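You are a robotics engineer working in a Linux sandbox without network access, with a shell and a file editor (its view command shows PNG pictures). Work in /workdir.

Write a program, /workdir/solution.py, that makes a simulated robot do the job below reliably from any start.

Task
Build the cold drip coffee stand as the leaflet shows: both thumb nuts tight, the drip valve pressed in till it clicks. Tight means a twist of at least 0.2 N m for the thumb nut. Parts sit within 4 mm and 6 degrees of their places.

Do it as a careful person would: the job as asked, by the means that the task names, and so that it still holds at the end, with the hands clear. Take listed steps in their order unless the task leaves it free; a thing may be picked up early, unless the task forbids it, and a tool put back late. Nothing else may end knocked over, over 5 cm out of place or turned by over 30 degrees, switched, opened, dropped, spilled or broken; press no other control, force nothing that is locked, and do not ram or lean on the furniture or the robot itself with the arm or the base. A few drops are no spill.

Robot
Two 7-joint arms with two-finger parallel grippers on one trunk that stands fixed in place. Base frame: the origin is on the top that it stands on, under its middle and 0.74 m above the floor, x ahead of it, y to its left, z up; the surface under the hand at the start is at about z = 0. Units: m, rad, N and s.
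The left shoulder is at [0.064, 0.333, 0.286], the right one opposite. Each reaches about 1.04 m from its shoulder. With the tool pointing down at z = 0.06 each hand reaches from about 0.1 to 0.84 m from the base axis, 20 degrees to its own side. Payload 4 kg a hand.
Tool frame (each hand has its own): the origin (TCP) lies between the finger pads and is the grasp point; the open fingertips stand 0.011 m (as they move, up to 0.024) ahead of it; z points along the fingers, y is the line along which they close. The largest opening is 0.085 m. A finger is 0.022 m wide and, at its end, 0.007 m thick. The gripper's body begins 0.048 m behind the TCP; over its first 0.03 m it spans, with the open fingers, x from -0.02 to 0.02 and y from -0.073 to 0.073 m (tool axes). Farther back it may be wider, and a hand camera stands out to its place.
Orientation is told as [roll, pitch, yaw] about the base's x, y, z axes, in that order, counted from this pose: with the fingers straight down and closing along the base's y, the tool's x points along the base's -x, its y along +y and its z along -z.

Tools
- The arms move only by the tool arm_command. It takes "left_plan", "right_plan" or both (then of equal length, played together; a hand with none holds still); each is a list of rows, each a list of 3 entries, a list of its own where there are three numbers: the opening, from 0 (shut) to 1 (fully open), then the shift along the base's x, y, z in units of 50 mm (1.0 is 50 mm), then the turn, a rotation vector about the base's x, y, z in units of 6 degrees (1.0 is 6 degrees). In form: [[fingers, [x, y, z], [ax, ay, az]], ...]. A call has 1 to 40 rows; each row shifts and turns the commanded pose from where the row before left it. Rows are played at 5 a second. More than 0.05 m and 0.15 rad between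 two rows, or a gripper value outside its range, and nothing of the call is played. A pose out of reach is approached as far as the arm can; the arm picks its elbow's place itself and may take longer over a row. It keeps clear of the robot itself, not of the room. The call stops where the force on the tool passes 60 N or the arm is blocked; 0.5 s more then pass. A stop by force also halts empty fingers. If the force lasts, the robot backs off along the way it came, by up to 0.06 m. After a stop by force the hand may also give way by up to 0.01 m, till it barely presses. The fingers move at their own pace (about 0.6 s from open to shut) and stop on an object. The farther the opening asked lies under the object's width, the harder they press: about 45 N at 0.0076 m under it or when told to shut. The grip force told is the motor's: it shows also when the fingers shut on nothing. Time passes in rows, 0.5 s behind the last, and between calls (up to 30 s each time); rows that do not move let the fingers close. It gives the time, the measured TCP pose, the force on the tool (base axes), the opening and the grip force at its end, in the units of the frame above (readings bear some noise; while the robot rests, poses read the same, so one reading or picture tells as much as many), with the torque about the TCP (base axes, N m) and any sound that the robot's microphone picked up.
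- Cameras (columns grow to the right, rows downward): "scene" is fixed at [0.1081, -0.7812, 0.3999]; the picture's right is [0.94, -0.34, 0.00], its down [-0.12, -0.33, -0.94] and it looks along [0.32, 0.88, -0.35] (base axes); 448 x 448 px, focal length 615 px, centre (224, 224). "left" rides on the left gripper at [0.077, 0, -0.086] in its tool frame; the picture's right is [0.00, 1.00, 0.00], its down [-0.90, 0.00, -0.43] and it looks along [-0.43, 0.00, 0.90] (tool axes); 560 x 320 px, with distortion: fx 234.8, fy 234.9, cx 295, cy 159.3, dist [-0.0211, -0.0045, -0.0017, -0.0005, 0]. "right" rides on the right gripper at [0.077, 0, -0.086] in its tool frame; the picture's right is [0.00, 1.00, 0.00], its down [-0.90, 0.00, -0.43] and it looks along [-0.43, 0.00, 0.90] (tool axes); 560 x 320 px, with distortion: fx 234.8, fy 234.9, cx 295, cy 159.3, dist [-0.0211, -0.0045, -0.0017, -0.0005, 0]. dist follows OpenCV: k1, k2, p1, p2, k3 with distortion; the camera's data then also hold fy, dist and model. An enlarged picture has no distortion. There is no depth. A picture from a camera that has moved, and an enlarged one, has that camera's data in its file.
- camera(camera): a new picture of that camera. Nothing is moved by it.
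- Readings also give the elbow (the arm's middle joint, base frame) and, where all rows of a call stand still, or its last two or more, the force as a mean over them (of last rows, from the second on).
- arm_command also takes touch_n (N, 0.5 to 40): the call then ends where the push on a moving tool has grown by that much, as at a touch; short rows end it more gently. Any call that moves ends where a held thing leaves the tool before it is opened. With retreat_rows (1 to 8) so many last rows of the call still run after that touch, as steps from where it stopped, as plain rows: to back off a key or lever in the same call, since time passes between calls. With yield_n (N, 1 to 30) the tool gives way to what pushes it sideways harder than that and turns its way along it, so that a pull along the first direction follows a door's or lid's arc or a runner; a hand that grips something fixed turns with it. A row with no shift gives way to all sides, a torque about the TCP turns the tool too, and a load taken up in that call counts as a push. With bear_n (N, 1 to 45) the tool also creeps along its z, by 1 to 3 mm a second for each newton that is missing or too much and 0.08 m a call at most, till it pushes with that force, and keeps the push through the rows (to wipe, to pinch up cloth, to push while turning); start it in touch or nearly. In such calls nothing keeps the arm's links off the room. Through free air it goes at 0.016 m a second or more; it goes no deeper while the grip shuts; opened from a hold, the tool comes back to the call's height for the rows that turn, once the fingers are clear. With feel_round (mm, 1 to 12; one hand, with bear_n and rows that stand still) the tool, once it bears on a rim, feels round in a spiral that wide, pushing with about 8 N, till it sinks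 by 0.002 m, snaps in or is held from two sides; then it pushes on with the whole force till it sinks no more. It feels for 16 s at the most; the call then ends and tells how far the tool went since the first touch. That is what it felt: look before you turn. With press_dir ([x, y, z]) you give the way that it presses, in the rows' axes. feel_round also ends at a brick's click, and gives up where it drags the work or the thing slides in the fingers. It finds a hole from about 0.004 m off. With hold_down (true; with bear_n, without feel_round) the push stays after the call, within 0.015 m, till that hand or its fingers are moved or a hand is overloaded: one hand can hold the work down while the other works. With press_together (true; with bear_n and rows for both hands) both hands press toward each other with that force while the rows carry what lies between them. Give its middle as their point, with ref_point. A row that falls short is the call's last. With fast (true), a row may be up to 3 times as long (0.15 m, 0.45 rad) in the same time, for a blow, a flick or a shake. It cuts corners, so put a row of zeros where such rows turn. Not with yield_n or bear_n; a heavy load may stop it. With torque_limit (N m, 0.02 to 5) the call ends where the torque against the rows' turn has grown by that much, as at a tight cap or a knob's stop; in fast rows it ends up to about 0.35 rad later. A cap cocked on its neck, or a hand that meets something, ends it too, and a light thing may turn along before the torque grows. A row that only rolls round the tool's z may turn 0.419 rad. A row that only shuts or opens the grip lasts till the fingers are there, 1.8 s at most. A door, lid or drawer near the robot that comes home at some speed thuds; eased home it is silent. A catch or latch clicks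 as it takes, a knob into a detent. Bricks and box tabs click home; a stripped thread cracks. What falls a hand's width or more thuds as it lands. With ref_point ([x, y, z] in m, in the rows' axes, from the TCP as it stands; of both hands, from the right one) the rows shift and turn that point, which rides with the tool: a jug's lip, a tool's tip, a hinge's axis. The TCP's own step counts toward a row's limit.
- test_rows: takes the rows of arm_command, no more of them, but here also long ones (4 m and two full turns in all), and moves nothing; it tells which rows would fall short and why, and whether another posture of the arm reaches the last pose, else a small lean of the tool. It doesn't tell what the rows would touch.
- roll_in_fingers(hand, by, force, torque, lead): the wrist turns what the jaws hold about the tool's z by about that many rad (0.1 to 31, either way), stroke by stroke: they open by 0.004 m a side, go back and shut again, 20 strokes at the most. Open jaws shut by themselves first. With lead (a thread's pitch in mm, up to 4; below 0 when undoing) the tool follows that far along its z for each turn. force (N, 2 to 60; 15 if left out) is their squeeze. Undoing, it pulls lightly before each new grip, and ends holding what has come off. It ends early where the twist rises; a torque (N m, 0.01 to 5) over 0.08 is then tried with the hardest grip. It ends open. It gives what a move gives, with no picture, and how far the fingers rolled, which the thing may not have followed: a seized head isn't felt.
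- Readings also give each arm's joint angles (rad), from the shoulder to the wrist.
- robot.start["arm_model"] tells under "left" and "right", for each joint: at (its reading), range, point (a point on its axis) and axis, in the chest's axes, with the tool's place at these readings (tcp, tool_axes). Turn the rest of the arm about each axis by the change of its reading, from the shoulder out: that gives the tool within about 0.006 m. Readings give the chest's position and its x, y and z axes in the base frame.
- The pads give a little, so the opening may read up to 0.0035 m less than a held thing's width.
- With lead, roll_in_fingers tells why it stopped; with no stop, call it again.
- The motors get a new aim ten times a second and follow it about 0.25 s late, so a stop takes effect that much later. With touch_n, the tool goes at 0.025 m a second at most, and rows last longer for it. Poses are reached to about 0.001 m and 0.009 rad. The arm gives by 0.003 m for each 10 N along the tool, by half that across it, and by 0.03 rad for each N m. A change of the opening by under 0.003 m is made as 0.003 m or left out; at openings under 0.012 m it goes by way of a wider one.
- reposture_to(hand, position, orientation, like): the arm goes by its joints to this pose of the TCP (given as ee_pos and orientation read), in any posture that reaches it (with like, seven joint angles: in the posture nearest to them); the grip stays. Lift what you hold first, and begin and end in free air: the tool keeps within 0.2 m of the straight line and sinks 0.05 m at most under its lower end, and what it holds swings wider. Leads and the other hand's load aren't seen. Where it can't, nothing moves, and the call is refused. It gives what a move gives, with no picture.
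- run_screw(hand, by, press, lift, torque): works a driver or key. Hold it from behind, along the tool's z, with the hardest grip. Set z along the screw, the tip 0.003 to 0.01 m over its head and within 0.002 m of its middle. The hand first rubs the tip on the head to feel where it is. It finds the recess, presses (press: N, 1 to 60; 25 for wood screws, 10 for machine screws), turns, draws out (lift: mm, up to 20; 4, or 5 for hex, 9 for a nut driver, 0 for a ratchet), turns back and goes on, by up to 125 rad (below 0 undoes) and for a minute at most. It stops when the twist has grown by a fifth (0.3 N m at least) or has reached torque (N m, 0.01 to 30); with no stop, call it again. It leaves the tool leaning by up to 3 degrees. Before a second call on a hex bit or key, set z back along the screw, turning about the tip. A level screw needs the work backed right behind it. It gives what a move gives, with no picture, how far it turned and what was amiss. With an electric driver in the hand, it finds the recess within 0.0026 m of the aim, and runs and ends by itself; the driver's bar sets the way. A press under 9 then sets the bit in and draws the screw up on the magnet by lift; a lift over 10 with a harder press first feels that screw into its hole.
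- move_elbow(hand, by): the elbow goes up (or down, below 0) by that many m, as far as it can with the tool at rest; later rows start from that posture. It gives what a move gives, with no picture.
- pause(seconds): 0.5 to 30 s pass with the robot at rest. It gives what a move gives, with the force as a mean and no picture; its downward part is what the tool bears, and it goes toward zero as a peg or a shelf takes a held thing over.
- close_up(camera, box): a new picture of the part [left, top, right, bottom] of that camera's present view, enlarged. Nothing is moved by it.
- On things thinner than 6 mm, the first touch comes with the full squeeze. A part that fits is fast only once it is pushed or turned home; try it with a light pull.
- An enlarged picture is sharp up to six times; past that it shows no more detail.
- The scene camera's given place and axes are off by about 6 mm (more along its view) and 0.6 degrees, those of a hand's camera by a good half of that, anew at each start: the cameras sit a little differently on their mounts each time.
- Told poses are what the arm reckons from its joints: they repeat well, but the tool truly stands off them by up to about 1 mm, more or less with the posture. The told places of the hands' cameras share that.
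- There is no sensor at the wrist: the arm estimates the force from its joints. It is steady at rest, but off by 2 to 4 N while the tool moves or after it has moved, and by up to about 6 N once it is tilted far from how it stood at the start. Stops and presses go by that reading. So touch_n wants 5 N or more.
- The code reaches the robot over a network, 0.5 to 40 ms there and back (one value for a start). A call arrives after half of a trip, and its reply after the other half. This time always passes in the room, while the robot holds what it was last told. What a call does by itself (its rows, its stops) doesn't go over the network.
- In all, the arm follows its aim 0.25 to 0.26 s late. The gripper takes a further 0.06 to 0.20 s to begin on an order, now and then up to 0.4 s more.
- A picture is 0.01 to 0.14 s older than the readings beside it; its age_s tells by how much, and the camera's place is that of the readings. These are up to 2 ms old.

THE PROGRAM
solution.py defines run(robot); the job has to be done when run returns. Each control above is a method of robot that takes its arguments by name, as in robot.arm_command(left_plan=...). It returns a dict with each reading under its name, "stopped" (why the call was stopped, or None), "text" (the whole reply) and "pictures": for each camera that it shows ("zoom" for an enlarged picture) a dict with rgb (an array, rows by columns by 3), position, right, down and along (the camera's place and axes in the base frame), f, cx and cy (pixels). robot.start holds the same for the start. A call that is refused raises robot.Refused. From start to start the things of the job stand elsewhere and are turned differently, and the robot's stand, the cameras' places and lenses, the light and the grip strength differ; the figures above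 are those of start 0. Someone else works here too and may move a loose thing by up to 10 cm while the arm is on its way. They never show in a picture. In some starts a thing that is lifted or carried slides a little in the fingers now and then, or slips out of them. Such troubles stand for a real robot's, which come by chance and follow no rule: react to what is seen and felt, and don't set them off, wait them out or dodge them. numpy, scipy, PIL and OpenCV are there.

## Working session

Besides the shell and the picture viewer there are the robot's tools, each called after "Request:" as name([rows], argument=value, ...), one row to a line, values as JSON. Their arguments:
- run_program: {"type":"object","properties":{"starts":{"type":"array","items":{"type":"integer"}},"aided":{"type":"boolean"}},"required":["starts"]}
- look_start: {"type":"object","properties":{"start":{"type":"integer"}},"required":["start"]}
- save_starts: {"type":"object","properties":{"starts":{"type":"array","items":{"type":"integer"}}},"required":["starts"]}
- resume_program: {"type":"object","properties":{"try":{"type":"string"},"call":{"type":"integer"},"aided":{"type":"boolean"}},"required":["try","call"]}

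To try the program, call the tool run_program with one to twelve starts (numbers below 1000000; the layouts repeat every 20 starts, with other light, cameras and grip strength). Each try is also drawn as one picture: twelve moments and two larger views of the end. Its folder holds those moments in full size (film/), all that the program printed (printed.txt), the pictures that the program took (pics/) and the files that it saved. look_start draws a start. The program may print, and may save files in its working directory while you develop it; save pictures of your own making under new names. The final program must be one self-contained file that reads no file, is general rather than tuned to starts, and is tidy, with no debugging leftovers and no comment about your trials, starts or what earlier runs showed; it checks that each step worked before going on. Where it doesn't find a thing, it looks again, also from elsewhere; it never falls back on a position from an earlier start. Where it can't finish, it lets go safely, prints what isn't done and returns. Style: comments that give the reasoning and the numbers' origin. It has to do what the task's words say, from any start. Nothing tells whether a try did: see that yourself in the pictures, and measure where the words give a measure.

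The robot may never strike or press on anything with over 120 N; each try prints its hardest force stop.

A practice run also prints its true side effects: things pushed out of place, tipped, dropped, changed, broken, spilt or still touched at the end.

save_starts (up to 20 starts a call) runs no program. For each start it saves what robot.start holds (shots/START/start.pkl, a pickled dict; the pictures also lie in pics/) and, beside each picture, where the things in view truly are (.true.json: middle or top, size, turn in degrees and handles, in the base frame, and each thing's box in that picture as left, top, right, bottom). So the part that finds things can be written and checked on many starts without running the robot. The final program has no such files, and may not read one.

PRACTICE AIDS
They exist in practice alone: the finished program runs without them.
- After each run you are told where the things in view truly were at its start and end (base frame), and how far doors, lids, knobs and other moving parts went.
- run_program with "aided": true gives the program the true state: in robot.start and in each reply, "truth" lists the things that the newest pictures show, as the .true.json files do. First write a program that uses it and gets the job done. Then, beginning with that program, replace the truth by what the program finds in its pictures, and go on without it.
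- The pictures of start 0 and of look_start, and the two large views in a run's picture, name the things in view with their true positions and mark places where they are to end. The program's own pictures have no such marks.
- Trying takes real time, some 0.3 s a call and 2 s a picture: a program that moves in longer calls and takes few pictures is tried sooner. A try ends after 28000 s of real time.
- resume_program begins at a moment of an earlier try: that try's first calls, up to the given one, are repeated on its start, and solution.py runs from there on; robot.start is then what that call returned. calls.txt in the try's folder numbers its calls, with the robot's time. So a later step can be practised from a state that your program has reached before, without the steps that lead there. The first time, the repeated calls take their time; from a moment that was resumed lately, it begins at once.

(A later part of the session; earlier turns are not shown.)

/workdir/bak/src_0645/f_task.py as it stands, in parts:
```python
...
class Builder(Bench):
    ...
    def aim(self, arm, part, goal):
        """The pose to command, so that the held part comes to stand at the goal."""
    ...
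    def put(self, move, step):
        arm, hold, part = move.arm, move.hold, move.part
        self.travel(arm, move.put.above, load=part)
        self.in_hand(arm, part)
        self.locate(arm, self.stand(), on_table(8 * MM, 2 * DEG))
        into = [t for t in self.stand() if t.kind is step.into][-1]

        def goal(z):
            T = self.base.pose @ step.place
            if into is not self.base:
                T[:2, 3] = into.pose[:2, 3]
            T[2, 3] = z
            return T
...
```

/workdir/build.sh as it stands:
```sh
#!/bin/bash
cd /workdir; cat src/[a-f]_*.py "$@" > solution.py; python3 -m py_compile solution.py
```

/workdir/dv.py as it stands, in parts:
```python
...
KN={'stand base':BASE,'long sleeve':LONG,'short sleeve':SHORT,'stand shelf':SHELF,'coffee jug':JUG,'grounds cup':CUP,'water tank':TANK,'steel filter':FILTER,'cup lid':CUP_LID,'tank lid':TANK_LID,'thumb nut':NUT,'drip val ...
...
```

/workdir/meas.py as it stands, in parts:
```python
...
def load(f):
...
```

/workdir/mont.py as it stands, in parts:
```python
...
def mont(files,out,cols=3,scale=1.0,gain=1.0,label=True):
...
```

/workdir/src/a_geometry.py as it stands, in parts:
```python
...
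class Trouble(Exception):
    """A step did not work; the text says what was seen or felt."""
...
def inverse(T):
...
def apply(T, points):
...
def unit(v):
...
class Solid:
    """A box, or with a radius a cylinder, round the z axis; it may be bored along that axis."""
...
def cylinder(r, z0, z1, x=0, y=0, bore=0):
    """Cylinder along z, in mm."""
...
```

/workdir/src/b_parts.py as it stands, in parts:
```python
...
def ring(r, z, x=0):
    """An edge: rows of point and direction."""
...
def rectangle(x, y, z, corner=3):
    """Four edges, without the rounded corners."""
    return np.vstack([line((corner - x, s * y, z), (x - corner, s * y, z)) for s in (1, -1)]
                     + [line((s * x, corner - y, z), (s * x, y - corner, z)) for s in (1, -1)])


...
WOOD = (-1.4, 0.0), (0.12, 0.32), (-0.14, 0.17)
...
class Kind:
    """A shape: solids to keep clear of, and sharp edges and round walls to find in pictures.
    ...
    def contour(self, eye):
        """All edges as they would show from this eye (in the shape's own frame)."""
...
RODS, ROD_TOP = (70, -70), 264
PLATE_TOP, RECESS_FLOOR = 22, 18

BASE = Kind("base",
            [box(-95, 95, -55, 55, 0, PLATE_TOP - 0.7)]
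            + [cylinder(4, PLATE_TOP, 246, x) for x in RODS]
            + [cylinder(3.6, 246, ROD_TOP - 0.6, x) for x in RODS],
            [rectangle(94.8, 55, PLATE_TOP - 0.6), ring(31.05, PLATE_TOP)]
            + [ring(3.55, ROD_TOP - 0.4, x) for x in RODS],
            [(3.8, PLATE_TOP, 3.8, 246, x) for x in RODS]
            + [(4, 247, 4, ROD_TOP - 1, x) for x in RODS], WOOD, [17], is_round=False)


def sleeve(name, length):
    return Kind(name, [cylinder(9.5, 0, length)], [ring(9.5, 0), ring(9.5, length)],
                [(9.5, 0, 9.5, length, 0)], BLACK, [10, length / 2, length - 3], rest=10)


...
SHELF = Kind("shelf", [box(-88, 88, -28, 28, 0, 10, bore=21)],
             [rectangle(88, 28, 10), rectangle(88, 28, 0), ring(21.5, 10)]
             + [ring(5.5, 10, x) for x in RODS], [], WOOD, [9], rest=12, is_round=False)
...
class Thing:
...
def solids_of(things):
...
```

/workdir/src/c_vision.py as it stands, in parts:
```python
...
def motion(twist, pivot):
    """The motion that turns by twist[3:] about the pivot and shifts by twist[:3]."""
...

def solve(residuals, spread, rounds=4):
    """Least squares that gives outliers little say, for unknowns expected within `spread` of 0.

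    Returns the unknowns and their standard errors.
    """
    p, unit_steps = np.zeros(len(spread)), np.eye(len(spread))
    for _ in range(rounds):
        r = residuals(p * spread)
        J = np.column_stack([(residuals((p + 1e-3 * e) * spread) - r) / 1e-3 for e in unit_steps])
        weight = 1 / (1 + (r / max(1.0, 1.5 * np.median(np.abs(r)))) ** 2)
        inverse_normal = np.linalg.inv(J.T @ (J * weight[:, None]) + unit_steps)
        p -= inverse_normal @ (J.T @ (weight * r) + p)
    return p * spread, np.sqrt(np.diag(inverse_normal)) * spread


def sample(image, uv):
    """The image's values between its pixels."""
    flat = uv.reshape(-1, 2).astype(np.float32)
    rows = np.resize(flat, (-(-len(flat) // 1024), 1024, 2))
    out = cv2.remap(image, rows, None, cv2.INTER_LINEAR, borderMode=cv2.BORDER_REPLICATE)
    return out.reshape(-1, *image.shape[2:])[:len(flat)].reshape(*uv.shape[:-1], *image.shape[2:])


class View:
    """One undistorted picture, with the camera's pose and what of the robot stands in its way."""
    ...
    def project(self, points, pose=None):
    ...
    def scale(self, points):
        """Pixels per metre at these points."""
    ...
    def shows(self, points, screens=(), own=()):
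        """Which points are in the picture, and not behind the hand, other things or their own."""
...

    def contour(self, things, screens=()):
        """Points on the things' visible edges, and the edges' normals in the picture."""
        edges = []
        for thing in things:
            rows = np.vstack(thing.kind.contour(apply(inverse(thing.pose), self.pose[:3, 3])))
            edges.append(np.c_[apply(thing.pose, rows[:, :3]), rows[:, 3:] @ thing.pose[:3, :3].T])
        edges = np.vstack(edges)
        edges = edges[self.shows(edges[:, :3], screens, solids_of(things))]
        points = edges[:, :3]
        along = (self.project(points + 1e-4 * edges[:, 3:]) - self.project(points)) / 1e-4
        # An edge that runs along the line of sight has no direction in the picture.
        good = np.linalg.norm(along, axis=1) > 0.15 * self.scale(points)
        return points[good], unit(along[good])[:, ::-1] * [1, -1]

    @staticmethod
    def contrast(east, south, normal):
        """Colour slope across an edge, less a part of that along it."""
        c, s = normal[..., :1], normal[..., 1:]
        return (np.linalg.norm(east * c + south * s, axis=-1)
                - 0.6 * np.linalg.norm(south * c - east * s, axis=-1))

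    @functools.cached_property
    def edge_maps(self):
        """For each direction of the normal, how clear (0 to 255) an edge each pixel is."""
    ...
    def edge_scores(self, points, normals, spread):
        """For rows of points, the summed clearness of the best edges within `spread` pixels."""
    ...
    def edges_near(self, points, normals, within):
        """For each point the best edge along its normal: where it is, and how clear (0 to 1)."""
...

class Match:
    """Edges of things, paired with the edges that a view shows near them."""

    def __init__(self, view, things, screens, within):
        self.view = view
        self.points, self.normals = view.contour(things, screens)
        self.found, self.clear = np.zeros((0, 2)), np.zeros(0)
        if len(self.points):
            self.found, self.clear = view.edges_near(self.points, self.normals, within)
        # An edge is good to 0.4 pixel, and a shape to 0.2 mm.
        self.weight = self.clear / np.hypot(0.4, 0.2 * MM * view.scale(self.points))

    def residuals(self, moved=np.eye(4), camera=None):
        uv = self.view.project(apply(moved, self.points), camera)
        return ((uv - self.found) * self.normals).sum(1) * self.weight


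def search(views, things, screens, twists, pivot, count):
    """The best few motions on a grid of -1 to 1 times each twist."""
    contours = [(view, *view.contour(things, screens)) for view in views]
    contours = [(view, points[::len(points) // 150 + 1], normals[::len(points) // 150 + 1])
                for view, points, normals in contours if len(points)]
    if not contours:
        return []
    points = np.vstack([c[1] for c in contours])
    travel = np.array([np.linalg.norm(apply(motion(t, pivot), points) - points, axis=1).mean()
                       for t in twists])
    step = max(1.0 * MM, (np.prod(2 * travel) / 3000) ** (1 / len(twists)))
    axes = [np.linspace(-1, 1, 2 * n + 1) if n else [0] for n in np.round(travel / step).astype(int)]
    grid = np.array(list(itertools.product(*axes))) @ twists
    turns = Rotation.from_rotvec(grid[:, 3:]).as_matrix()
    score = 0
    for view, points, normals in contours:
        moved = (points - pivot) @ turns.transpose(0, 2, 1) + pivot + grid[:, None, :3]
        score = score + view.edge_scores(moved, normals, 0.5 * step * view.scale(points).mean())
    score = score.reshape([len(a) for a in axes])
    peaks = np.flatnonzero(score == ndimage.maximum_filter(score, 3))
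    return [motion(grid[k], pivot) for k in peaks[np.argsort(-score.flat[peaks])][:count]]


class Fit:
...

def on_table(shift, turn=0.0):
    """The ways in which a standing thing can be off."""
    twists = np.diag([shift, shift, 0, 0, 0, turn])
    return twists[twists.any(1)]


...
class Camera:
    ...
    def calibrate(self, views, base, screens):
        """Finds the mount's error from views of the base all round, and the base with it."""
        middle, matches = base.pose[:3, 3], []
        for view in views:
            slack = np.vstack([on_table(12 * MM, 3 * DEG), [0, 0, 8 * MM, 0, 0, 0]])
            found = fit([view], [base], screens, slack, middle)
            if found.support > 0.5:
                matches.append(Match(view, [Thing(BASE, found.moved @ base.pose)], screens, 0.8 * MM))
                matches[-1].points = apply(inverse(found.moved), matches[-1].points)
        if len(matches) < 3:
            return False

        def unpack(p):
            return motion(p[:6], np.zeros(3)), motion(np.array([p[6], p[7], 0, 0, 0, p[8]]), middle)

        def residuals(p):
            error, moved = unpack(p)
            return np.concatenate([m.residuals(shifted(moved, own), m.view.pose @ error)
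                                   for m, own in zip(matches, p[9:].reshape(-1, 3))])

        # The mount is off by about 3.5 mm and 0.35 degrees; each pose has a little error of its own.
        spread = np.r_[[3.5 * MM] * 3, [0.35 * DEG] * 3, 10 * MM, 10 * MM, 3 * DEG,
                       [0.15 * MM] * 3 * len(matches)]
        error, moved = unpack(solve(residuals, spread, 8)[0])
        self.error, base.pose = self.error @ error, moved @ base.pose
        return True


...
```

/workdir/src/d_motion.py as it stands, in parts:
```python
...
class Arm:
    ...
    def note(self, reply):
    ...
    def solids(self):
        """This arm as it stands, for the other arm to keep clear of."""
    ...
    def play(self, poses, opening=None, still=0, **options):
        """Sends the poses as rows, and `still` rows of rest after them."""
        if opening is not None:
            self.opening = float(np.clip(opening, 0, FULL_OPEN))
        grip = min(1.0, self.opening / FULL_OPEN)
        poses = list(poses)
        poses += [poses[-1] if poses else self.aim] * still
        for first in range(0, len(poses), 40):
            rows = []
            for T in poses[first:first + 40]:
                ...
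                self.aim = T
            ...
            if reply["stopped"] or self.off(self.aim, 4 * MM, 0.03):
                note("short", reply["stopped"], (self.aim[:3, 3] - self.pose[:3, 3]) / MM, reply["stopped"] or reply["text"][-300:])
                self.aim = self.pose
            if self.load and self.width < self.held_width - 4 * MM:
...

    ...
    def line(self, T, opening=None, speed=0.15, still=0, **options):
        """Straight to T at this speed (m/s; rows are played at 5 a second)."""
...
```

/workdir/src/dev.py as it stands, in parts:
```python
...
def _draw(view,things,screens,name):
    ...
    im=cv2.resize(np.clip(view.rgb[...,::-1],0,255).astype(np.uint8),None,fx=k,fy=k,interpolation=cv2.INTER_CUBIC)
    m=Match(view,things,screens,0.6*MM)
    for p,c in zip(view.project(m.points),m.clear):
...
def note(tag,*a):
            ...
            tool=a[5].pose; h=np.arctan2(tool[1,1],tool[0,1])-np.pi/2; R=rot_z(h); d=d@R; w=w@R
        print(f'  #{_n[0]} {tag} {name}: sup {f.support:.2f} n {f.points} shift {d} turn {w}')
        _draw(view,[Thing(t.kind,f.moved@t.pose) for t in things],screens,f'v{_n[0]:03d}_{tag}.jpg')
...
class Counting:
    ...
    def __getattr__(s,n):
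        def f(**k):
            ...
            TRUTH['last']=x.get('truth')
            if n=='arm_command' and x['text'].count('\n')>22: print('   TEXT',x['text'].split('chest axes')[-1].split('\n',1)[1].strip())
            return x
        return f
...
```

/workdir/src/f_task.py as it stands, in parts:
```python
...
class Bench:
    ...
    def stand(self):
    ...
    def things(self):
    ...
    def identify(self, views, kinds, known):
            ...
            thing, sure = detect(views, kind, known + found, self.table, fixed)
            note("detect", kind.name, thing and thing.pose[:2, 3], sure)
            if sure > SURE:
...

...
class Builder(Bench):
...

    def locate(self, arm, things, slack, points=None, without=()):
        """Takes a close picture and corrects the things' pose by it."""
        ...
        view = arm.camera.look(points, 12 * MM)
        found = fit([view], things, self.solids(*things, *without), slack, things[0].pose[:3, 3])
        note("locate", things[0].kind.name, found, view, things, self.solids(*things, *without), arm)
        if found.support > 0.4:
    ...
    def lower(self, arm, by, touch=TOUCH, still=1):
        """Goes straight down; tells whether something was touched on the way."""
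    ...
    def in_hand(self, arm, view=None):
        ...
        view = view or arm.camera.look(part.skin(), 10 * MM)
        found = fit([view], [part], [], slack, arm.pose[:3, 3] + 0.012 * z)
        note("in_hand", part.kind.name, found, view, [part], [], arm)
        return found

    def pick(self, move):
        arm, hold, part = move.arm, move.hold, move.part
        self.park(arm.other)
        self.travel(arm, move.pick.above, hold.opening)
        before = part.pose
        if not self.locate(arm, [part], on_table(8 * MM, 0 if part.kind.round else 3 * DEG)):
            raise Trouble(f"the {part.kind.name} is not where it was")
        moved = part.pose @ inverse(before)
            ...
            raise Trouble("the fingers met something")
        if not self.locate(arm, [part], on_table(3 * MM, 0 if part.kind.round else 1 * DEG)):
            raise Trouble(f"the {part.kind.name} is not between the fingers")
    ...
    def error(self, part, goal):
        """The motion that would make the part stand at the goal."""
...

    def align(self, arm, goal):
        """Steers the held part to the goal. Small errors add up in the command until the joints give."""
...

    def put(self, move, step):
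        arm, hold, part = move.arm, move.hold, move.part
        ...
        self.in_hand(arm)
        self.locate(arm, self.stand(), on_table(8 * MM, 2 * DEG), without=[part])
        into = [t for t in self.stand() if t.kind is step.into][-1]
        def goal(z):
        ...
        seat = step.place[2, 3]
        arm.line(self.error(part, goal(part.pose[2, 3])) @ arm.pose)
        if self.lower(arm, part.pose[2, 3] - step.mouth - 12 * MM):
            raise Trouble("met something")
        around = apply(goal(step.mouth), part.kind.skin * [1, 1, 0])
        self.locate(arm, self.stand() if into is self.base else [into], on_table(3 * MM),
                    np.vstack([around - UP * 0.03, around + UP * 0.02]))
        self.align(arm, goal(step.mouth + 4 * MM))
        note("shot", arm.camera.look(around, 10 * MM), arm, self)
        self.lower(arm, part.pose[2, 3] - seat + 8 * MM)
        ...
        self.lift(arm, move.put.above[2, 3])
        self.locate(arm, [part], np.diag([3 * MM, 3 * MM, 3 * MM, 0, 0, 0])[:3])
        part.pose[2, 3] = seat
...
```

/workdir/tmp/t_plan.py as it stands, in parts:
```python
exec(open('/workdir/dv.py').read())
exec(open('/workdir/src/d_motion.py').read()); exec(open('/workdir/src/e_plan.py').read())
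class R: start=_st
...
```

```bash
cd /workdir && python3 - <<'E'
s=open('src/c_vision.py').read()
a=s.index("def solve("); b=s.index("def sample(")
s=s[:a]+'''def solve(residuals, share, spread, rounds=4, start=None):
    """Least squares that gives outliers little say, for unknowns expected within `spread` of 0.

    `share` tells how much each residual counts. Returns the unknowns and their standard errors.
    """
    p, unit_steps = np.zeros(len(spread)) if start is None else start / spread, np.eye(len(spread))
    for _ in range(rounds):
        r = residuals(p * spread)
        J = np.column_stack([(residuals((p + 1e-3 * e) * spread) - r) / 1e-3 for e in unit_steps])
        weight = share / (1 + (r / max(1.0, 1.5 * np.median(np.abs(r)))) ** 2)
        inverse_normal = np.linalg.inv(J.T @ (J * weight[:, None]) + unit_steps)
        p = p - inverse_normal @ (J.T @ (weight * r) + p)
    return p * spread, np.sqrt(np.diag(inverse_normal)) * spread


'''+s[b:]
a=s.index("    def contour(self, things"); b=s.index("    @staticmethod\n    def contrast")
s=s[:a]+'''    def contour(self, things, screens=()):
        """Points on the things' visible edges, the edges' normals in the picture, and their numbers."""
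        edges = []
        for thing in things:
            for rows in thing.kind.contour(apply(inverse(thing.pose), self.pose[:3, 3])):
                edges.append(np.c_[apply(thing.pose, rows[:, :3]), rows[:, 3:] @ thing.pose[:3, :3].T,
                                   np.full(len(rows), len(edges))])
        edges = np.vstack(edges)
        edges = edges[self.shows(edges[:, :3], screens, solids_of(things))]
        points = edges[:, :3]
        along = (self.project(points + 1e-4 * edges[:, 3:6]) - self.project(points)) / 1e-4
        # An edge that runs along the line of sight has no direction in the picture.
        good = np.linalg.norm(along, axis=1) > 0.15 * self.scale(points)
        return points[good], unit(along[good])[:, ::-1] * [1, -1], edges[good, 6].astype(int)

'''+s[b:]
a=s.index("class Match:"); b=s.index("def on_table(")
s=s[:a]+'''class Match:
    """Edges of things, paired with the edges that a view shows near them when they are `moved`."""

    def __init__(self, view, things, screens, within, moved=np.eye(4)):
        self.view = view
        points, self.normals, edge = view.contour([Thing(t.kind, moved @ t.pose) for t in things], screens)
        self.points = apply(inverse(moved), points)
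        self.found, self.clear = np.zeros((0, 2)), np.zeros(0)
        if len(points):
            self.found, self.clear = view.edges_near(points, self.normals, within)
        # An edge is good to 0.4 pixel, and a shape to 0.2 mm. Along one edge these errors
        # are much alike, so that it counts as six points at the most.
        self.weight = self.clear / np.hypot(0.4, 0.2 * MM * view.scale(points))
        self.share = np.minimum(1, 6 / np.bincount(edge)[edge])

    def residuals(self, moved, camera=None):
        uv = self.view.project(apply(moved, self.points), camera)
        return ((uv - self.found) * self.normals).sum(1) * self.weight


def search(views, things, screens, twists, pivot, count):
    """The best few points of a grid of -1 to 1 times each twist."""
    contours = [(view, *view.contour(things, screens)) for view in views]
    contours = [(view, points[::len(points) // 150 + 1], normals[::len(points) // 150 + 1])
                for view, points, normals, _ in contours if len(points)]
    if not contours:
        return []
    points = np.vstack([c[1] for c in contours])
    travel = np.array([np.linalg.norm(apply(motion(t, pivot), points) - points, axis=1).mean()
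                       for t in twists])
    step = max(1.0 * MM, (np.prod(2 * travel) / 3000) ** (1 / len(twists)))
    axes = [np.linspace(-1, 1, 2 * n + 1) if n else [0] for n in np.round(travel / step).astype(int)]
    grid = np.array(list(itertools.product(*axes)), float)
    motions = grid @ twists
    turns = Rotation.from_rotvec(motions[:, 3:]).as_matrix()
    score = 0
    for view, points, normals in contours:
        moved = (points - pivot) @ turns.transpose(0, 2, 1) + pivot + motions[:, None, :3]
        score = score + view.edge_scores(moved, normals, 0.5 * step * view.scale(points).mean())
    score = score.reshape([len(a) for a in axes])
    peaks = np.flatnonzero(score == ndimage.maximum_filter(score, 3))
    return grid[peaks[np.argsort(-score.flat[peaks])][:count]]


class Fit:
    """A motion of things, how clearly the pictures bear it out (0 to 1), and on how many points."""

    def __init__(self, moved=np.eye(4), support=0.0, points=0, errors=None):
        self.moved, self.support, self.points, self.errors = moved, support, points, errors


def refine(views, things, screens, twists, pivot, p=None):
    """The motion near p times the twists that fits best; the twists are what may be expected."""
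    twists = np.array(twists, float)
    p, errors = np.zeros(len(twists)) if p is None else p, None
    for within in (1.5, 1.0, 0.6, None):
        moved = motion(p @ twists, pivot)
        matches = [Match(view, things, screens, (within or 0.5) * MM, moved) for view in views]
        clear = np.concatenate([m.clear for m in matches])
        if len(clear) < 10:
            return Fit()
        if within:
            p, errors = solve(lambda q: np.concatenate([m.residuals(motion(q @ twists, pivot)) for m in matches]),
                              np.concatenate([m.share for m in matches]), np.ones(len(twists)), 3, p)
    return Fit(moved, clear.mean(), len(clear), errors * np.linalg.norm(twists, axis=1))


def fit(views, things, screens, twists, pivot, count=3):
    """The motion, within the twists, that lays the things' edges best on those of the pictures."""
    twists = np.array(twists, float)
    fits = [refine(views, things, screens, twists, pivot, p)
            for p in search(views, things, screens, twists, pivot, count)]
    return max(fits, key=lambda f: f.support * np.sqrt(f.points), default=Fit())


'''+s[b:]
s=s.replace('''                matches.append(Match(view, [Thing(BASE, found.moved @ base.pose)], screens, 0.8 * MM))
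                matches[-1].points = apply(inverse(found.moved), matches[-1].points)
''','''                matches.append(Match(view, [base], screens, 0.8 * MM, found.moved))
''')
s=s.replace("error, moved = unpack(solve(residuals, spread, 8)[0])","error, moved = unpack(solve(residuals, np.concatenate([m.share for m in matches]), spread, 8)[0])")
open('src/c_vision.py','w').write(s)

s=open('src/b_parts.py').read()
s=s.replace('''    return np.vstack([line((corner - x, s * y, z), (x - corner, s * y, z)) for s in (1, -1)]
                     + [line((s * x, corner - y, z), (s * x, y - corner, z)) for s in (1, -1)])''','''    return ([line((corner - x, s * y, z), (x - corner, s * y, z)) for s in (1, -1)]
            + [line((s * x, corner - y, z), (s * x, y - corner, z)) for s in (1, -1)])''')
s=s.replace("[rectangle(","[*rectangle(").replace(", rectangle(88, 28, 0)",", *rectangle(88, 28, 0)")
open('src/b_parts.py','w').write(s)

s=open('src/f_task.py').read()
s=s.replace('''        found = fit([view], things, self.solids(*things, *without), slack, things[0].pose[:3, 3])
        note("locate", things[0].kind.name, found, view, things, self.solids(*things, *without), arm)''','''        screens = solids_of(t for t in self.things() if t not in things)
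        found = (refine if close else fit)([view], things, screens, slack, things[0].pose[:3, 3])
        note("locate", things[0].kind.name, found, view, things, screens, arm)''')
s=s.replace("def locate(self, arm, things, slack, points=None, without=()):","def locate(self, arm, things, slack, points=None, close=False):")
s=s.replace("on_table(3 * MM, 0 if part.kind.round else 1 * DEG)):","on_table(0.7 * MM, 0 if part.kind.round else 0.5 * DEG), close=True):")
s=s.replace(", without=[part])",")")
s=s.replace('''        note("in_hand", part.kind.name, found, view, [part], [], arm)
        return found''','''        note("in_hand", part.kind.name, found, view, [part], [], arm)
        tight = refine([view], [part], [], np.array(slack) * [[0.1], [0.1], [0.1], [1]], arm.pose[:3, 3] + 0.012 * z)
        note("in_hand", part.kind.name, tight, view, [part], [], arm)
        if tight.support > found.support - 0.08:
            found = tight
        else:
            note("SLID")
        if found.support > 0.4:
            part.pose = found.moved @ part.pose
        return found''')
a=s.index("    def align(self"); b=s.index("    def put(self")
s=s[:a]+s[b:]
a=s.index("        arm.line(self.error(part, goal(part.pose[2, 3])) @ arm.pose)"); b=s.index('''        note("shot"''')
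s=s[:a]+'''        arm.line(self.error(part, goal(part.pose[2, 3])) @ arm.pose)
        if part.pose[2, 3] > step.mouth + 35 * MM and self.lower(arm, part.pose[2, 3] - step.mouth - 30 * MM):
            raise Trouble("met something")
        around = apply(goal(step.mouth), part.kind.skin * [1, 1, 0])
        self.locate(arm, [into], on_table(2 * MM), np.vstack([around - UP * 0.03, around + UP * 0.02]))
        arm.line(self.error(part, goal(step.mouth + 5 * MM)) @ arm.pose, speed=0.03, still=1)
'''+s[b:]
open('src/f_task.py','w').write(s)
s=open('src/dev.py').read()
s=s.replace("shift {d} turn {w}')","shift {d} turn {w} err {None if f.errors is None else f.errors/MM}')")
s=s.replace("    m=Match(view,things,screens,0.6*MM)","    m=Match(view,things,screens,0.6*MM)")
s=s.replace("if n=='arm_command' and x['text'].count('\\n')>22:","if n=='arm_command' and x['stopped'] is None and x['text'].split('chest axes')[-1].strip().count('\\n'):")
open('src/dev.py','w').write(s)
s=open('src/d_motion.py').read()
s=s.replace('''                note("short", reply["stopped"], (self.aim[:3, 3] - self.pose[:3, 3]) / MM, reply["stopped"] or reply["text"][-300:])
''','''                "changed by as much" in reply["text"] or note("short", (self.aim[:3, 3] - self.pose[:3, 3]) / MM, reply["stopped"] or reply["text"][-300:])
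''')
open('src/d_motion.py','w').write(s)
s=open('src/f_task.py').read()
s=s.replace('''            note("detect", kind.name, thing and thing.pose[:2, 3], sure)''','''            sure > 0.35 or note("detect", kind.name, thing and thing.pose[:2, 3], sure)''')
open('src/f_task.py','w').write(s)
E
./build.sh src/dev.py
```

```text
(no output)
```

Request:
run_program(starts=[24], aided=true)

```text
start 24: the program ran to its end; ended at 179 s after 81 calls; force stops 0; side effects: ct long is still touched; picture: runs/018_start24/film.png
truly, at the start (base frame, m): stand base middle [0.303, 0.05, 0.132], turned 128.0 degrees; long sleeve middle [0.501, 0.295, 0.07], turned -82.0 degrees; short sleeve middle [0.516, 0.196, 0.053], turned -82.0 degrees; stand shelf middle [0.2, 0.274, 0.017], turned -88.0 degrees; long sleeve middle [0.508, 0.245, 0.07], turned -82.0 degrees; short sleeve middle [0.523, 0.146, 0.053], turned -82.0 degrees; stand shelf middle [0.29, 0.277, 0.017], turned -88.0 degrees; coffee jug middle [0.446, -0.214, 0.046], turned -177.0 degrees; grounds cup middle [0.588, -0.418, 0.034], turned -112.0 degrees; water tank middle [0.509, -0.089, 0.051], turned 88.0 degrees; steel filter middle [0.503, 0.024, 0.023], turned 47.0 degrees; cup lid middle [0.246, -0.284, 0.008], turned -118.0 degrees; tank lid middle [0.441, -0.35, 0.008], turned 135.0 degrees; thumb nut middle [0.573, 0.498, 0.007], turned 93.0 degrees; thumb nut middle [0.622, 0.291, 0.007], turned -69.0 degrees; drip valve middle [0.529, -0.175, 0.066], turned -94.0 degrees
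truly, at the end (base frame, m): stand base middle [0.303, 0.05, 0.132], turned 128.0 degrees; long sleeve middle [0.259, 0.105, 0.082], turned 47.0 degrees; short sleeve middle [0.516, 0.196, 0.053], turned -82.0 degrees; stand shelf middle [0.2, 0.274, 0.017], turned -88.0 degrees; long sleeve middle [0.34, -0.007, 0.324], turned -132.0 degrees; short sleeve middle [0.523, 0.146, 0.053], turned -82.0 degrees; stand shelf middle [0.29, 0.277, 0.017], turned -88.0 degrees; coffee jug middle [0.446, -0.214, 0.046], turned -177.0 degrees; grounds cup middle [0.588, -0.418, 0.034], turned -112.0 degrees; water tank middle [0.509, -0.089, 0.051], turned 88.0 degrees; steel filter middle [0.503, 0.024, 0.023], turned 47.0 degrees; cup lid middle [0.246, -0.284, 0.008], turned -118.0 degrees; tank lid middle [0.441, -0.35, 0.008], turned 135.0 degrees; thumb nut middle [0.573, 0.498, 0.007], turned 93.0 degrees; thumb nut middle [0.622, 0.291, 0.007], turned -69.0 degrees; drip valve middle [0.529, -0.175, 0.066], turned -94.0 degrees
09]
  #6 in_hand long sleeve: sup 0.93 n 84 shift [ 0.43  0.31 -0.02] turn [ 0.   -0.17  0.  ] err [0.31 0.32 4.54 0.09]
  #7 locate base: sup 0.74 n 66 shift [0.22 0.27 0.  ] turn [0.   0.   0.22] err [0.14 0.08 1.71]
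  #8 locate base: sup 0.78 n 28 shift [-0.33 -0.34  0.  ] turn [0. 0. 0.] err [0.21 0.14]
  lower 255.33 True [   0.93    0.23 -246.76] [-2.7  0.5  1.6]
  seat 0.23 [0.88 0.27]
  #10 in_hand long sleeve: sup 0.88 n 86 shift [-0.31  0.06 -0.01] turn [ 0.    0.01 -0.  ] err [ 0.8   0.82 11.88  0.1 ]
  #11 in_hand long sleeve: sup 0.88 n 85 shift [-0.3   0.05 -0.03] turn [-0.    0.08 -0.  ] err [0.31 0.32 4.57 0.1 ]
  #12 locate long sleeve: sup 0.00 n 0 shift [0. 0. 0.] turn [0. 0. 0.] err None
== state 1 at call 64
STEP long sleeve ('left', 45.0, 0.0, 1.0)
  #13 locate long sleeve: sup 0.90 n 110 shift [ 0.48 -0.35  0.  ] turn [0. 0. 0.] err [0.14 0.34]
  lower 48.15 False [  0.68   0.2  -47.92] [-2.9 -0.9 -0.9]
  #14 locate long sleeve: sup 0.93 n 122 shift [-0.16 -0.12  0.  ] turn [0. 0. 0.] err [0.12 0.21]
  at grip [ 0.57  0.45 -0.24]
  grip 17.90 [-2.9 -0.7 -0.4]
  #15 in_hand long sleeve: sup 0.93 n 86 shift [0.13 0.04 0.01] turn [-0.   -0.23  0.  ] err [ 0.73  0.76 10.76  0.09]
  #16 in_hand long sleeve: sup 0.93 n 86 shift [ 0.11  0.04 -0.  ] turn [-0.   -0.07  0.  ] err [0.3  0.32 4.5  0.09]
  #17 in_hand long sleeve: sup 0.95 n 86 shift [ 0.03 -0.12  0.01] turn [-0.   -0.28  0.  ] err [ 0.71  0.74 10.51  0.09]
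  #18 in_hand long sleeve: sup 0.95 n 86 shift [ 0.01 -0.11  0.  ] turn [-0.   -0.05 -0.  ] err [0.3  0.32 4.49 0.09]
  #19 locate base: sup 0.58 n 27 shift [-4.88  0.3   0.  ] turn [ 0.    0.   -0.35] err [ 1.86  1.44 33.39]
  #20 locate base: sup 0.68 n 28 shift [-2.17 -0.13  0.  ] turn [0. 0. 0.] err [0.23 0.12]
  lower 254.77 True [ 1.07  1.27 -5.22] [-1.1  0.1  0.7]
  seat 241.81 [1.68 0.93]
  #22 in_hand long sleeve: sup 0.95 n 86 shift [0.01 0.   0.02] turn [-0.   -0.24  0.  ] err [ 0.72  0.74 10.56  0.09]
  #23 in_hand long sleeve: sup 0.95 n 86 shift [0.   0.   0.01] turn [-0.   -0.03  0.  ] err [0.3  0.32 4.49 0.09]
Traceback (most recent call last):
  File "solution.py", line 1462, in run
    b.build(STEPS[k:k+1])
    ~~~~~~~^^^^^^^^^^^^^^
  File "solution.py", line 1393, in build
    self.put(move, step)
    ~~~~~~~~^^^^^^^^^^^^
  File "solution.py", line 1358, in put
    raise Trouble(f"the {part.kind.name} stops {(part.pose[2, 3] - seat) / MM:.0f} mm short")
<run_path>.Trouble: the long sleeve stops 242 mm short
```

```bash
cd /workdir && python3 mont.py 2 0.65 runs/018_start24/v0{08,19,20,21}*.jpg
```

```text
(no output)
```

View /workdir/tmp/m.png

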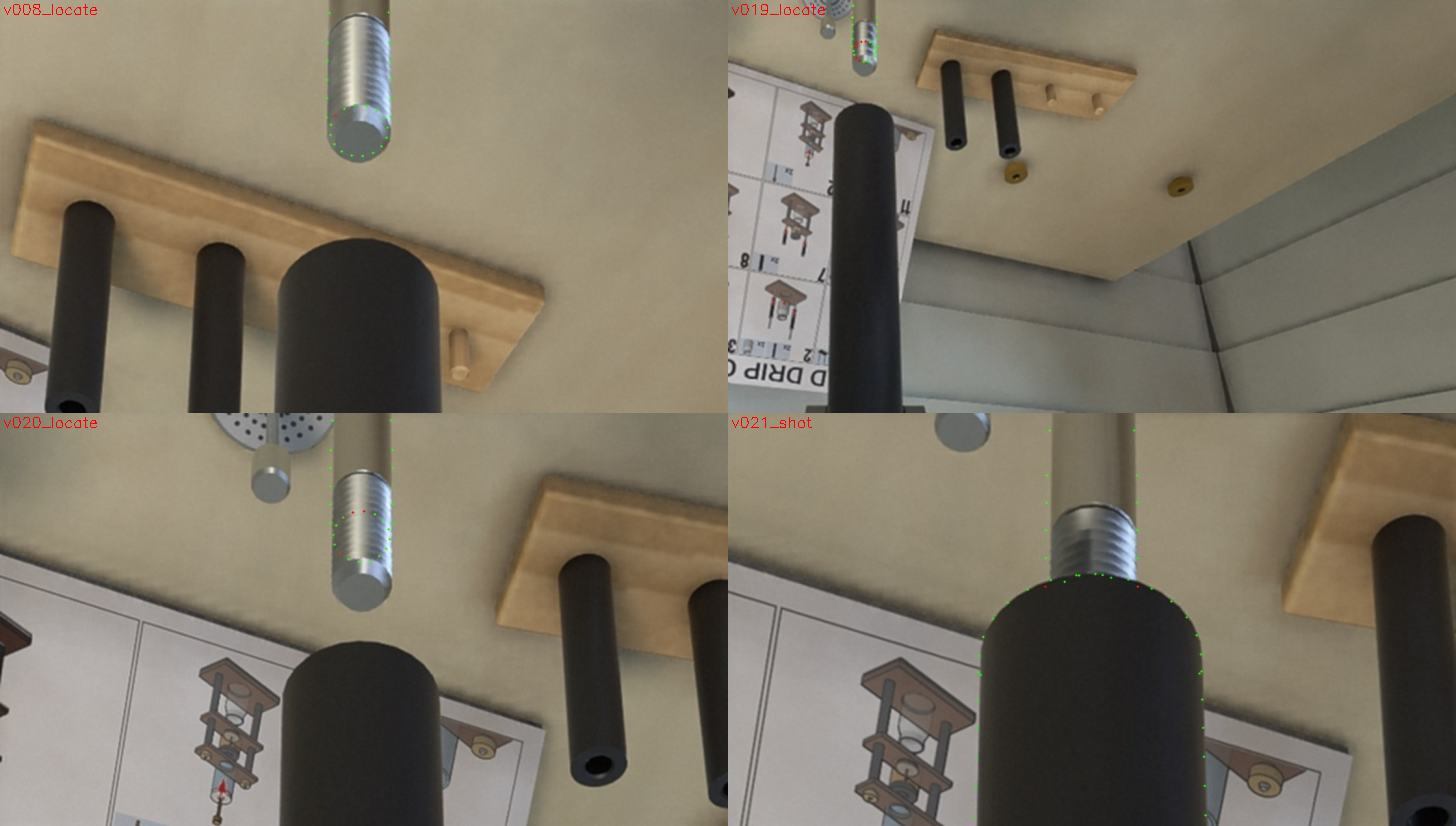

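```bash
cd /workdir && cat >> dv.py <<'E'

KK={k.name:k for k in list(KN.values())+[LEAFLET]}
def load_log(run): return {l['n']:l for l in pickle.load(open(glob.glob(f'/workdir/runs/{run}*/log.pkl')[0],'rb'))}
def logview(l):
    v=l['view']; return View(v,v['pose'],[Solid(*s) for s in v['robot']])
def logthings(l,moved=False): return [Thing(KK[n],(l['moved'] if moved else np.eye(4))@p) for n,p in l['things']]
def over(view,edges,pose,k=4,centre=None,half=(70,60),gain=1.0,col=(0,0,255)):
    """edges: list of edge arrays in the frame pose"""
    P=apply(pose,np.vstack(edges)[:,:3]); uv=view.project(P)
    c=uv.mean(0) if centre is None else view.project(np.array(centre)[None])[0]
    M=np.array([[k,0,k*(half[0]-c[0])],[0,k,k*(half[1]-c[1])]],float)
    im=cv2.warpAffine(np.clip(view.rgb[...,::-1]*gain,0,255).astype(np.uint8),M,(2*half[0]*k,2*half[1]*k),flags=cv2.INTER_CUBIC)
    for p in uv@M[:,:2].T+M[:,2]: cv2.circle(im,tuple(np.round(p*16).astype(int)),22,col,-1,cv2.LINE_AA,4)
    return im
E
cat > tmp/t1.py <<'E'
exec(open('/workdir/dv.py').read())
L=load_log('018'); ims=[]
for n,x in ((8,70),(20,-70)):
    v=logview(L[n]); B=logthings(L[8],True)[0].pose
    e=[ring(2.9,264,x),ring(4,262.5,x),ring(4,247,x)]
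    K=Kind('r',[cylinder(3.9,22,262.4,x)],e,[(4,200,4,246,x),(4,247,4,262,x)],WOOD,[1])
    f=refine([v],[Thing(K,B)],[],on_table(2*MM),B[:3,3]); print(f.support,f.moved[:3,3]/MM)
    ims.append(over(v,K.contour(apply(inverse(B),v.pose[:3,3])),f.moved@B,7,apply(B,[x*MM,0,0.256]),(50,70)))
mont(ims,'tmp/m.png',2)
E
python3 tmp/t1.py
```

```text
0.8011549854718323 [1.095 0.665 0.   ]
0.8125749518219583 [0.429 0.295 0.   ]
```

View /workdir/tmp/m.png

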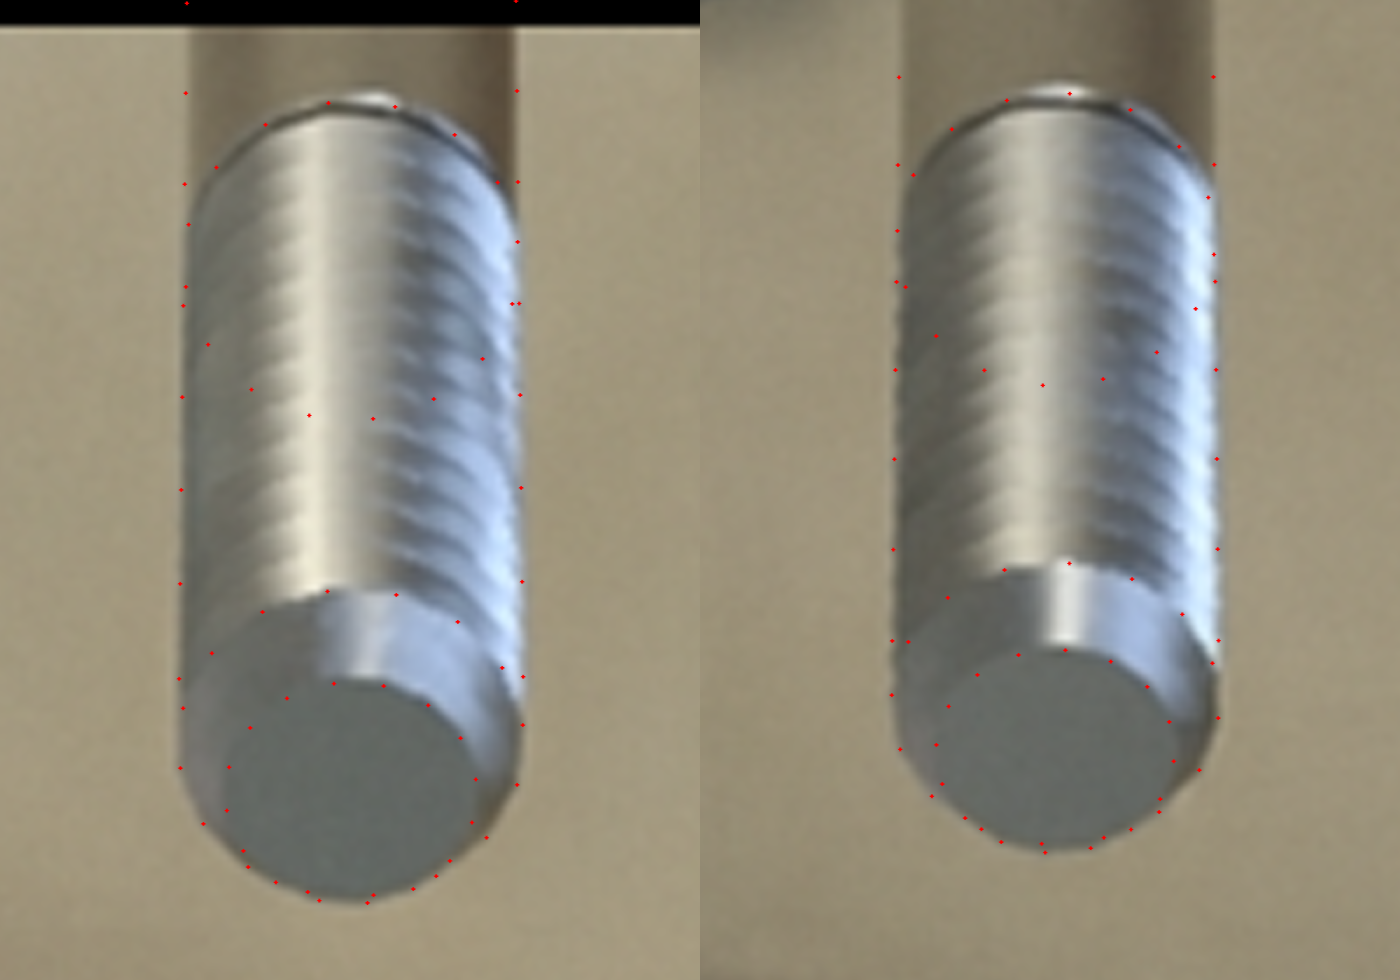

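```bash
cd /workdir && python3 - <<'E'
s=open('src/b_parts.py').read()
a=s.index('BASE = Kind("base"'); b=s.index("def sleeve(")
s=s[:a]+'''BASE = Kind("base",
            [box(-95, 95, -55, 55, 0, PLATE_TOP - 0.6)]
            + [cylinder(3.9, PLATE_TOP, ROD_TOP - 1.5, x) for x in RODS]
            + [cylinder(2.9, ROD_TOP - 1.5, ROD_TOP, x) for x in RODS],
            [*rectangle(94.8, 55, PLATE_TOP - 0.6), ring(31.05, PLATE_TOP)]
            + [ring(r, ROD_TOP - z, x) for x in RODS for r, z in ((2.9, 0), (4, 1.5), (3.9, 17))],
            [(r, z0, r, z1, x) for x in RODS for r, z0, z1 in ((3.85, PLATE_TOP, 246), (4, 247, 262))],
            WOOD, [17], is_round=False)


'''+s[b:]
open('src/b_parts.py','w').write(s)
s=open('src/c_vision.py').read()
s=s.replace('''def on_table(''','''def track(views, things, screens, usual, utmost, pivot):
    """As fit, for things that are off by the usual, unless the pictures speak for more."""
    near = refine(views, things, screens, usual, pivot)
    far = fit(views, things, screens, utmost, pivot)
    return far if far.support > near.support + 0.04 and far.points > 0.7 * near.points else near


def on_table(''')
open('src/c_vision.py','w').write(s)
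s=open('src/f_task.py').read()
s=s.replace("def locate(self, arm, things, slack, points=None, close=False):","def locate(self, arm, things, usual, utmost, points=None):")
s=s.replace("found = (refine if close else fit)([view], things, screens, slack, things[0].pose[:3, 3])","found = track([view], things, screens, usual, utmost, things[0].pose[:3, 3])")
s=s.replace("on_table(8 * MM, 0 if part.kind.round else 3 * DEG)):","on_table(1.5 * MM, turn * DEG), on_table(10 * MM, 4 * turn * DEG)):")
s=s.replace("on_table(0.7 * MM, 0 if part.kind.round else 0.5 * DEG), close=True):","on_table(0.7 * MM, turn * 0.5 * DEG), on_table(5 * MM, 2 * turn * DEG)):")
s=s.replace("        before = part.pose\n        if not self.locate","        before, turn = part.pose, not part.kind.round\n        if not self.locate")
s=s.replace("self.locate(arm, self.stand(), on_table(8 * MM, 2 * DEG))","self.locate(arm, self.stand(), on_table(1 * MM, 0.3 * DEG), on_table(6 * MM, 2 * DEG))")
s=s.replace("self.locate(arm, [into], on_table(2 * MM), np.vstack","self.locate(arm, [into], on_table(1 * MM), on_table(3 * MM), np.vstack")
s=s.replace("self.locate(arm, [part], np.diag([3 * MM, 3 * MM, 3 * MM, 0, 0, 0])[:3])","self.locate(arm, [part], np.eye(6)[:3] * 1 * MM, np.eye(6)[:3] * 4 * MM)")
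a=s.index("        found = fit([view], [part], [], slack, arm.pose"); b=s.index("        if found.support > 0.4:\n            part.pose")
s=s[:a]+'''        found = track([view], [part], [], np.array(slack) * [[0.1], [0.1], [0.1], [1]], slack, arm.pose[:3, 3] + 0.012 * z)
        note("in_hand", part.kind.name, found, view, [part], [], arm)
'''+s[b:]
open('src/f_task.py','w').write(s)
s=open('src/dev.py').read()
s=s.replace(" err {None if f.errors is None else f.errors/MM}","")
open('src/dev.py','w').write(s)
E
./build.sh src/dev.py
```

```text
(no output)
```

Request:
run_program(starts=[24], aided=true)

```text
start 24: the program ran to its end; ended at 254 s after 120 calls; force stops 0; side effects: ct jug is still touched; picture: runs/019_start24/film.png
truly, at the start (base frame, m): stand base middle [0.303, 0.05, 0.132], turned 128.0 degrees; long sleeve middle [0.501, 0.295, 0.07], turned -82.0 degrees; short sleeve middle [0.516, 0.196, 0.053], turned -82.0 degrees; stand shelf middle [0.2, 0.274, 0.017], turned -88.0 degrees; long sleeve middle [0.508, 0.245, 0.07], turned -82.0 degrees; short sleeve middle [0.523, 0.146, 0.053], turned -82.0 degrees; stand shelf middle [0.29, 0.277, 0.017], turned -88.0 degrees; coffee jug middle [0.446, -0.214, 0.046], turned -177.0 degrees; grounds cup middle [0.588, -0.418, 0.034], turned -112.0 degrees; water tank middle [0.509, -0.089, 0.051], turned 88.0 degrees; steel filter middle [0.503, 0.024, 0.023], turned 47.0 degrees; cup lid middle [0.246, -0.284, 0.008], turned -118.0 degrees; tank lid middle [0.441, -0.35, 0.008], turned 135.0 degrees; thumb nut middle [0.573, 0.498, 0.007], turned 93.0 degrees; thumb nut middle [0.622, 0.291, 0.007], turned -69.0 degrees; drip valve middle [0.529, -0.175,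 0.066], turned -94.0 degrees
truly, at the end (base frame, m): stand base middle [0.303, 0.05, 0.132], turned 128.0 degrees; long sleeve middle [0.26, 0.106, 0.082], turned 39.0 degrees; short sleeve middle [0.516, 0.196, 0.053], turned -82.0 degrees; stand shelf middle [0.2, 0.274, 0.017], turned -88.0 degrees; long sleeve middle [0.346, -0.005, 0.082], turned -133.0 degrees; short sleeve middle [0.523, 0.146, 0.053], turned -82.0 degrees; stand shelf middle [0.29, 0.277, 0.017], turned -88.0 degrees; coffee jug middle [0.299, 0.048, 0.068], turned -155.0 degrees; grounds cup middle [0.588, -0.418, 0.034], turned -112.0 degrees; water tank middle [0.509, -0.089, 0.051], turned 88.0 degrees; steel filter middle [0.503, 0.024, 0.023], turned 47.0 degrees; cup lid middle [0.246, -0.284, 0.008], turned -118.0 degrees; tank lid middle [0.441, -0.35, 0.008], turned 135.0 degrees; thumb nut middle [0.573, 0.498, 0.007], turned 93.0 degrees; thumb nut middle [0.622, 0.291, 0.007], turned -69.0 degrees; drip valve middle [0.529, -0.175, 0.066], turned -94.0 degrees

  #17 in_hand long sleeve: sup 0.87 n 78 shift [-0.3   0.13 -0.03] turn [ 0.    0.14 -0.  ]
  #18 locate long sleeve: sup 0.00 n 0 shift [0. 0. 0.] turn [0. 0. 0.]
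== state 2 at call 84
STEP jug ('left', 50.0, 0.0, np.float64(0.7242824049500333))
  #19 locate jug: sup 0.56 n 145 shift [ 1.18 -0.44  0.  ] turn [0. 0. 0.]
  lower 111.30 False [   0.42   -0.15 -111.25] [-0.5 -3.4  0.4]
  #20 locate jug: sup 0.42 n 109 shift [6.18 1.71 0.  ] turn [0. 0. 0.]
  at grip [-3.68  1.93  4.46]
  grip 57.60 [-0.3 -3.1  0.7]
  short [-0.72 -0.55  0.55] stopped in row 7 (left hand): the held thing left the tool; the commanded pose is now the measured one
  TROUBLE the jug has slipped out of the fingers
STEP jug ('left', 50.0, 0.0, np.float64(0.7242824049500333))
  #21 locate jug: sup 0.53 n 143 shift [-2.87 -9.9   0.  ] turn [0. 0. 0.]
  lower 111.30 False [  -0.1     0.27 -111.45] [-0.1 -0.8  0.8]
  #22 locate jug: sup 0.42 n 105 shift [1.96 0.41 0.  ] turn [0. 0. 0.]
  at grip [-1.41  0.13  1.45]
  grip 57.60 [ 0.  -1.2  0.8]
  short [ 0.1   0.23 33.45] stopped in row 5 (left hand): the held thing left the tool; the commanded pose is now the measured one
  TROUBLE the jug has slipped out of the fingers
STEP jug ('left', 50.0, 0.0, np.float64(0.7242824049500333))
  #23 locate jug: sup 0.50 n 143 shift [ -3.12 -10.18   0.  ] turn [0. 0. 0.]
  lower 111.30 False [  -0.03    0.09 -110.85] [ 0.  -0.6  0. ]
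  #24 locate jug: sup 0.49 n 107 shift [ 5.19 -1.64  0.  ] turn [0. 0. 0.]
  at grip [-3.01 -1.74  4.26]
  grip 56.00 [-0.5 -0.2  0. ]
  #25 in_hand jug: sup 0.61 n 84 shift [ 8.66  0.22 -3.86] turn [-0.   -5.85  0.01]
  #26 in_hand jug: sup 0.48 n 80 shift [-8.83 -0.2   3.15] turn [-0.    3.46  0.01]
  #27 locate base: sup 0.72 n 133 shift [ 0.17 -0.09  0.  ] turn [0.   0.   0.03]
  lower 235.69 False [  -0.1     0.01 -236.34] [-0.2 -1.6  0. ]
  #28 locate base: sup 0.77 n 92 shift [0.32 0.07 0.  ] turn [0. 0. 0.]
  lower 17.12 True [-0.1   0.35 -4.6 ] [-1.  -1.9 -0.3]
  seat 4.39 [-0.11  0.34]
  #30 in_hand jug: sup 0.52 n 103 shift [-5.31  0.    1.85] turn [ 0.   -1.63  0.  ]
Traceback (most recent call last):
  File "solution.py", line 1463, in run
    b.build(STEPS[k:k+1])
    ~~~~~~~^^^^^^^^^^^^^^
  File "solution.py", line 1394, in build
    self.put(move, step)
    ~~~~~~~~^^^^^^^^^^^^
  File "solution.py", line 1359, in put
    raise Trouble(f"the {part.kind.name} stops {(part.pose[2, 3] - seat) / MM:.0f} mm short")
<run_path>.Trouble: the jug stops 6 mm short
```

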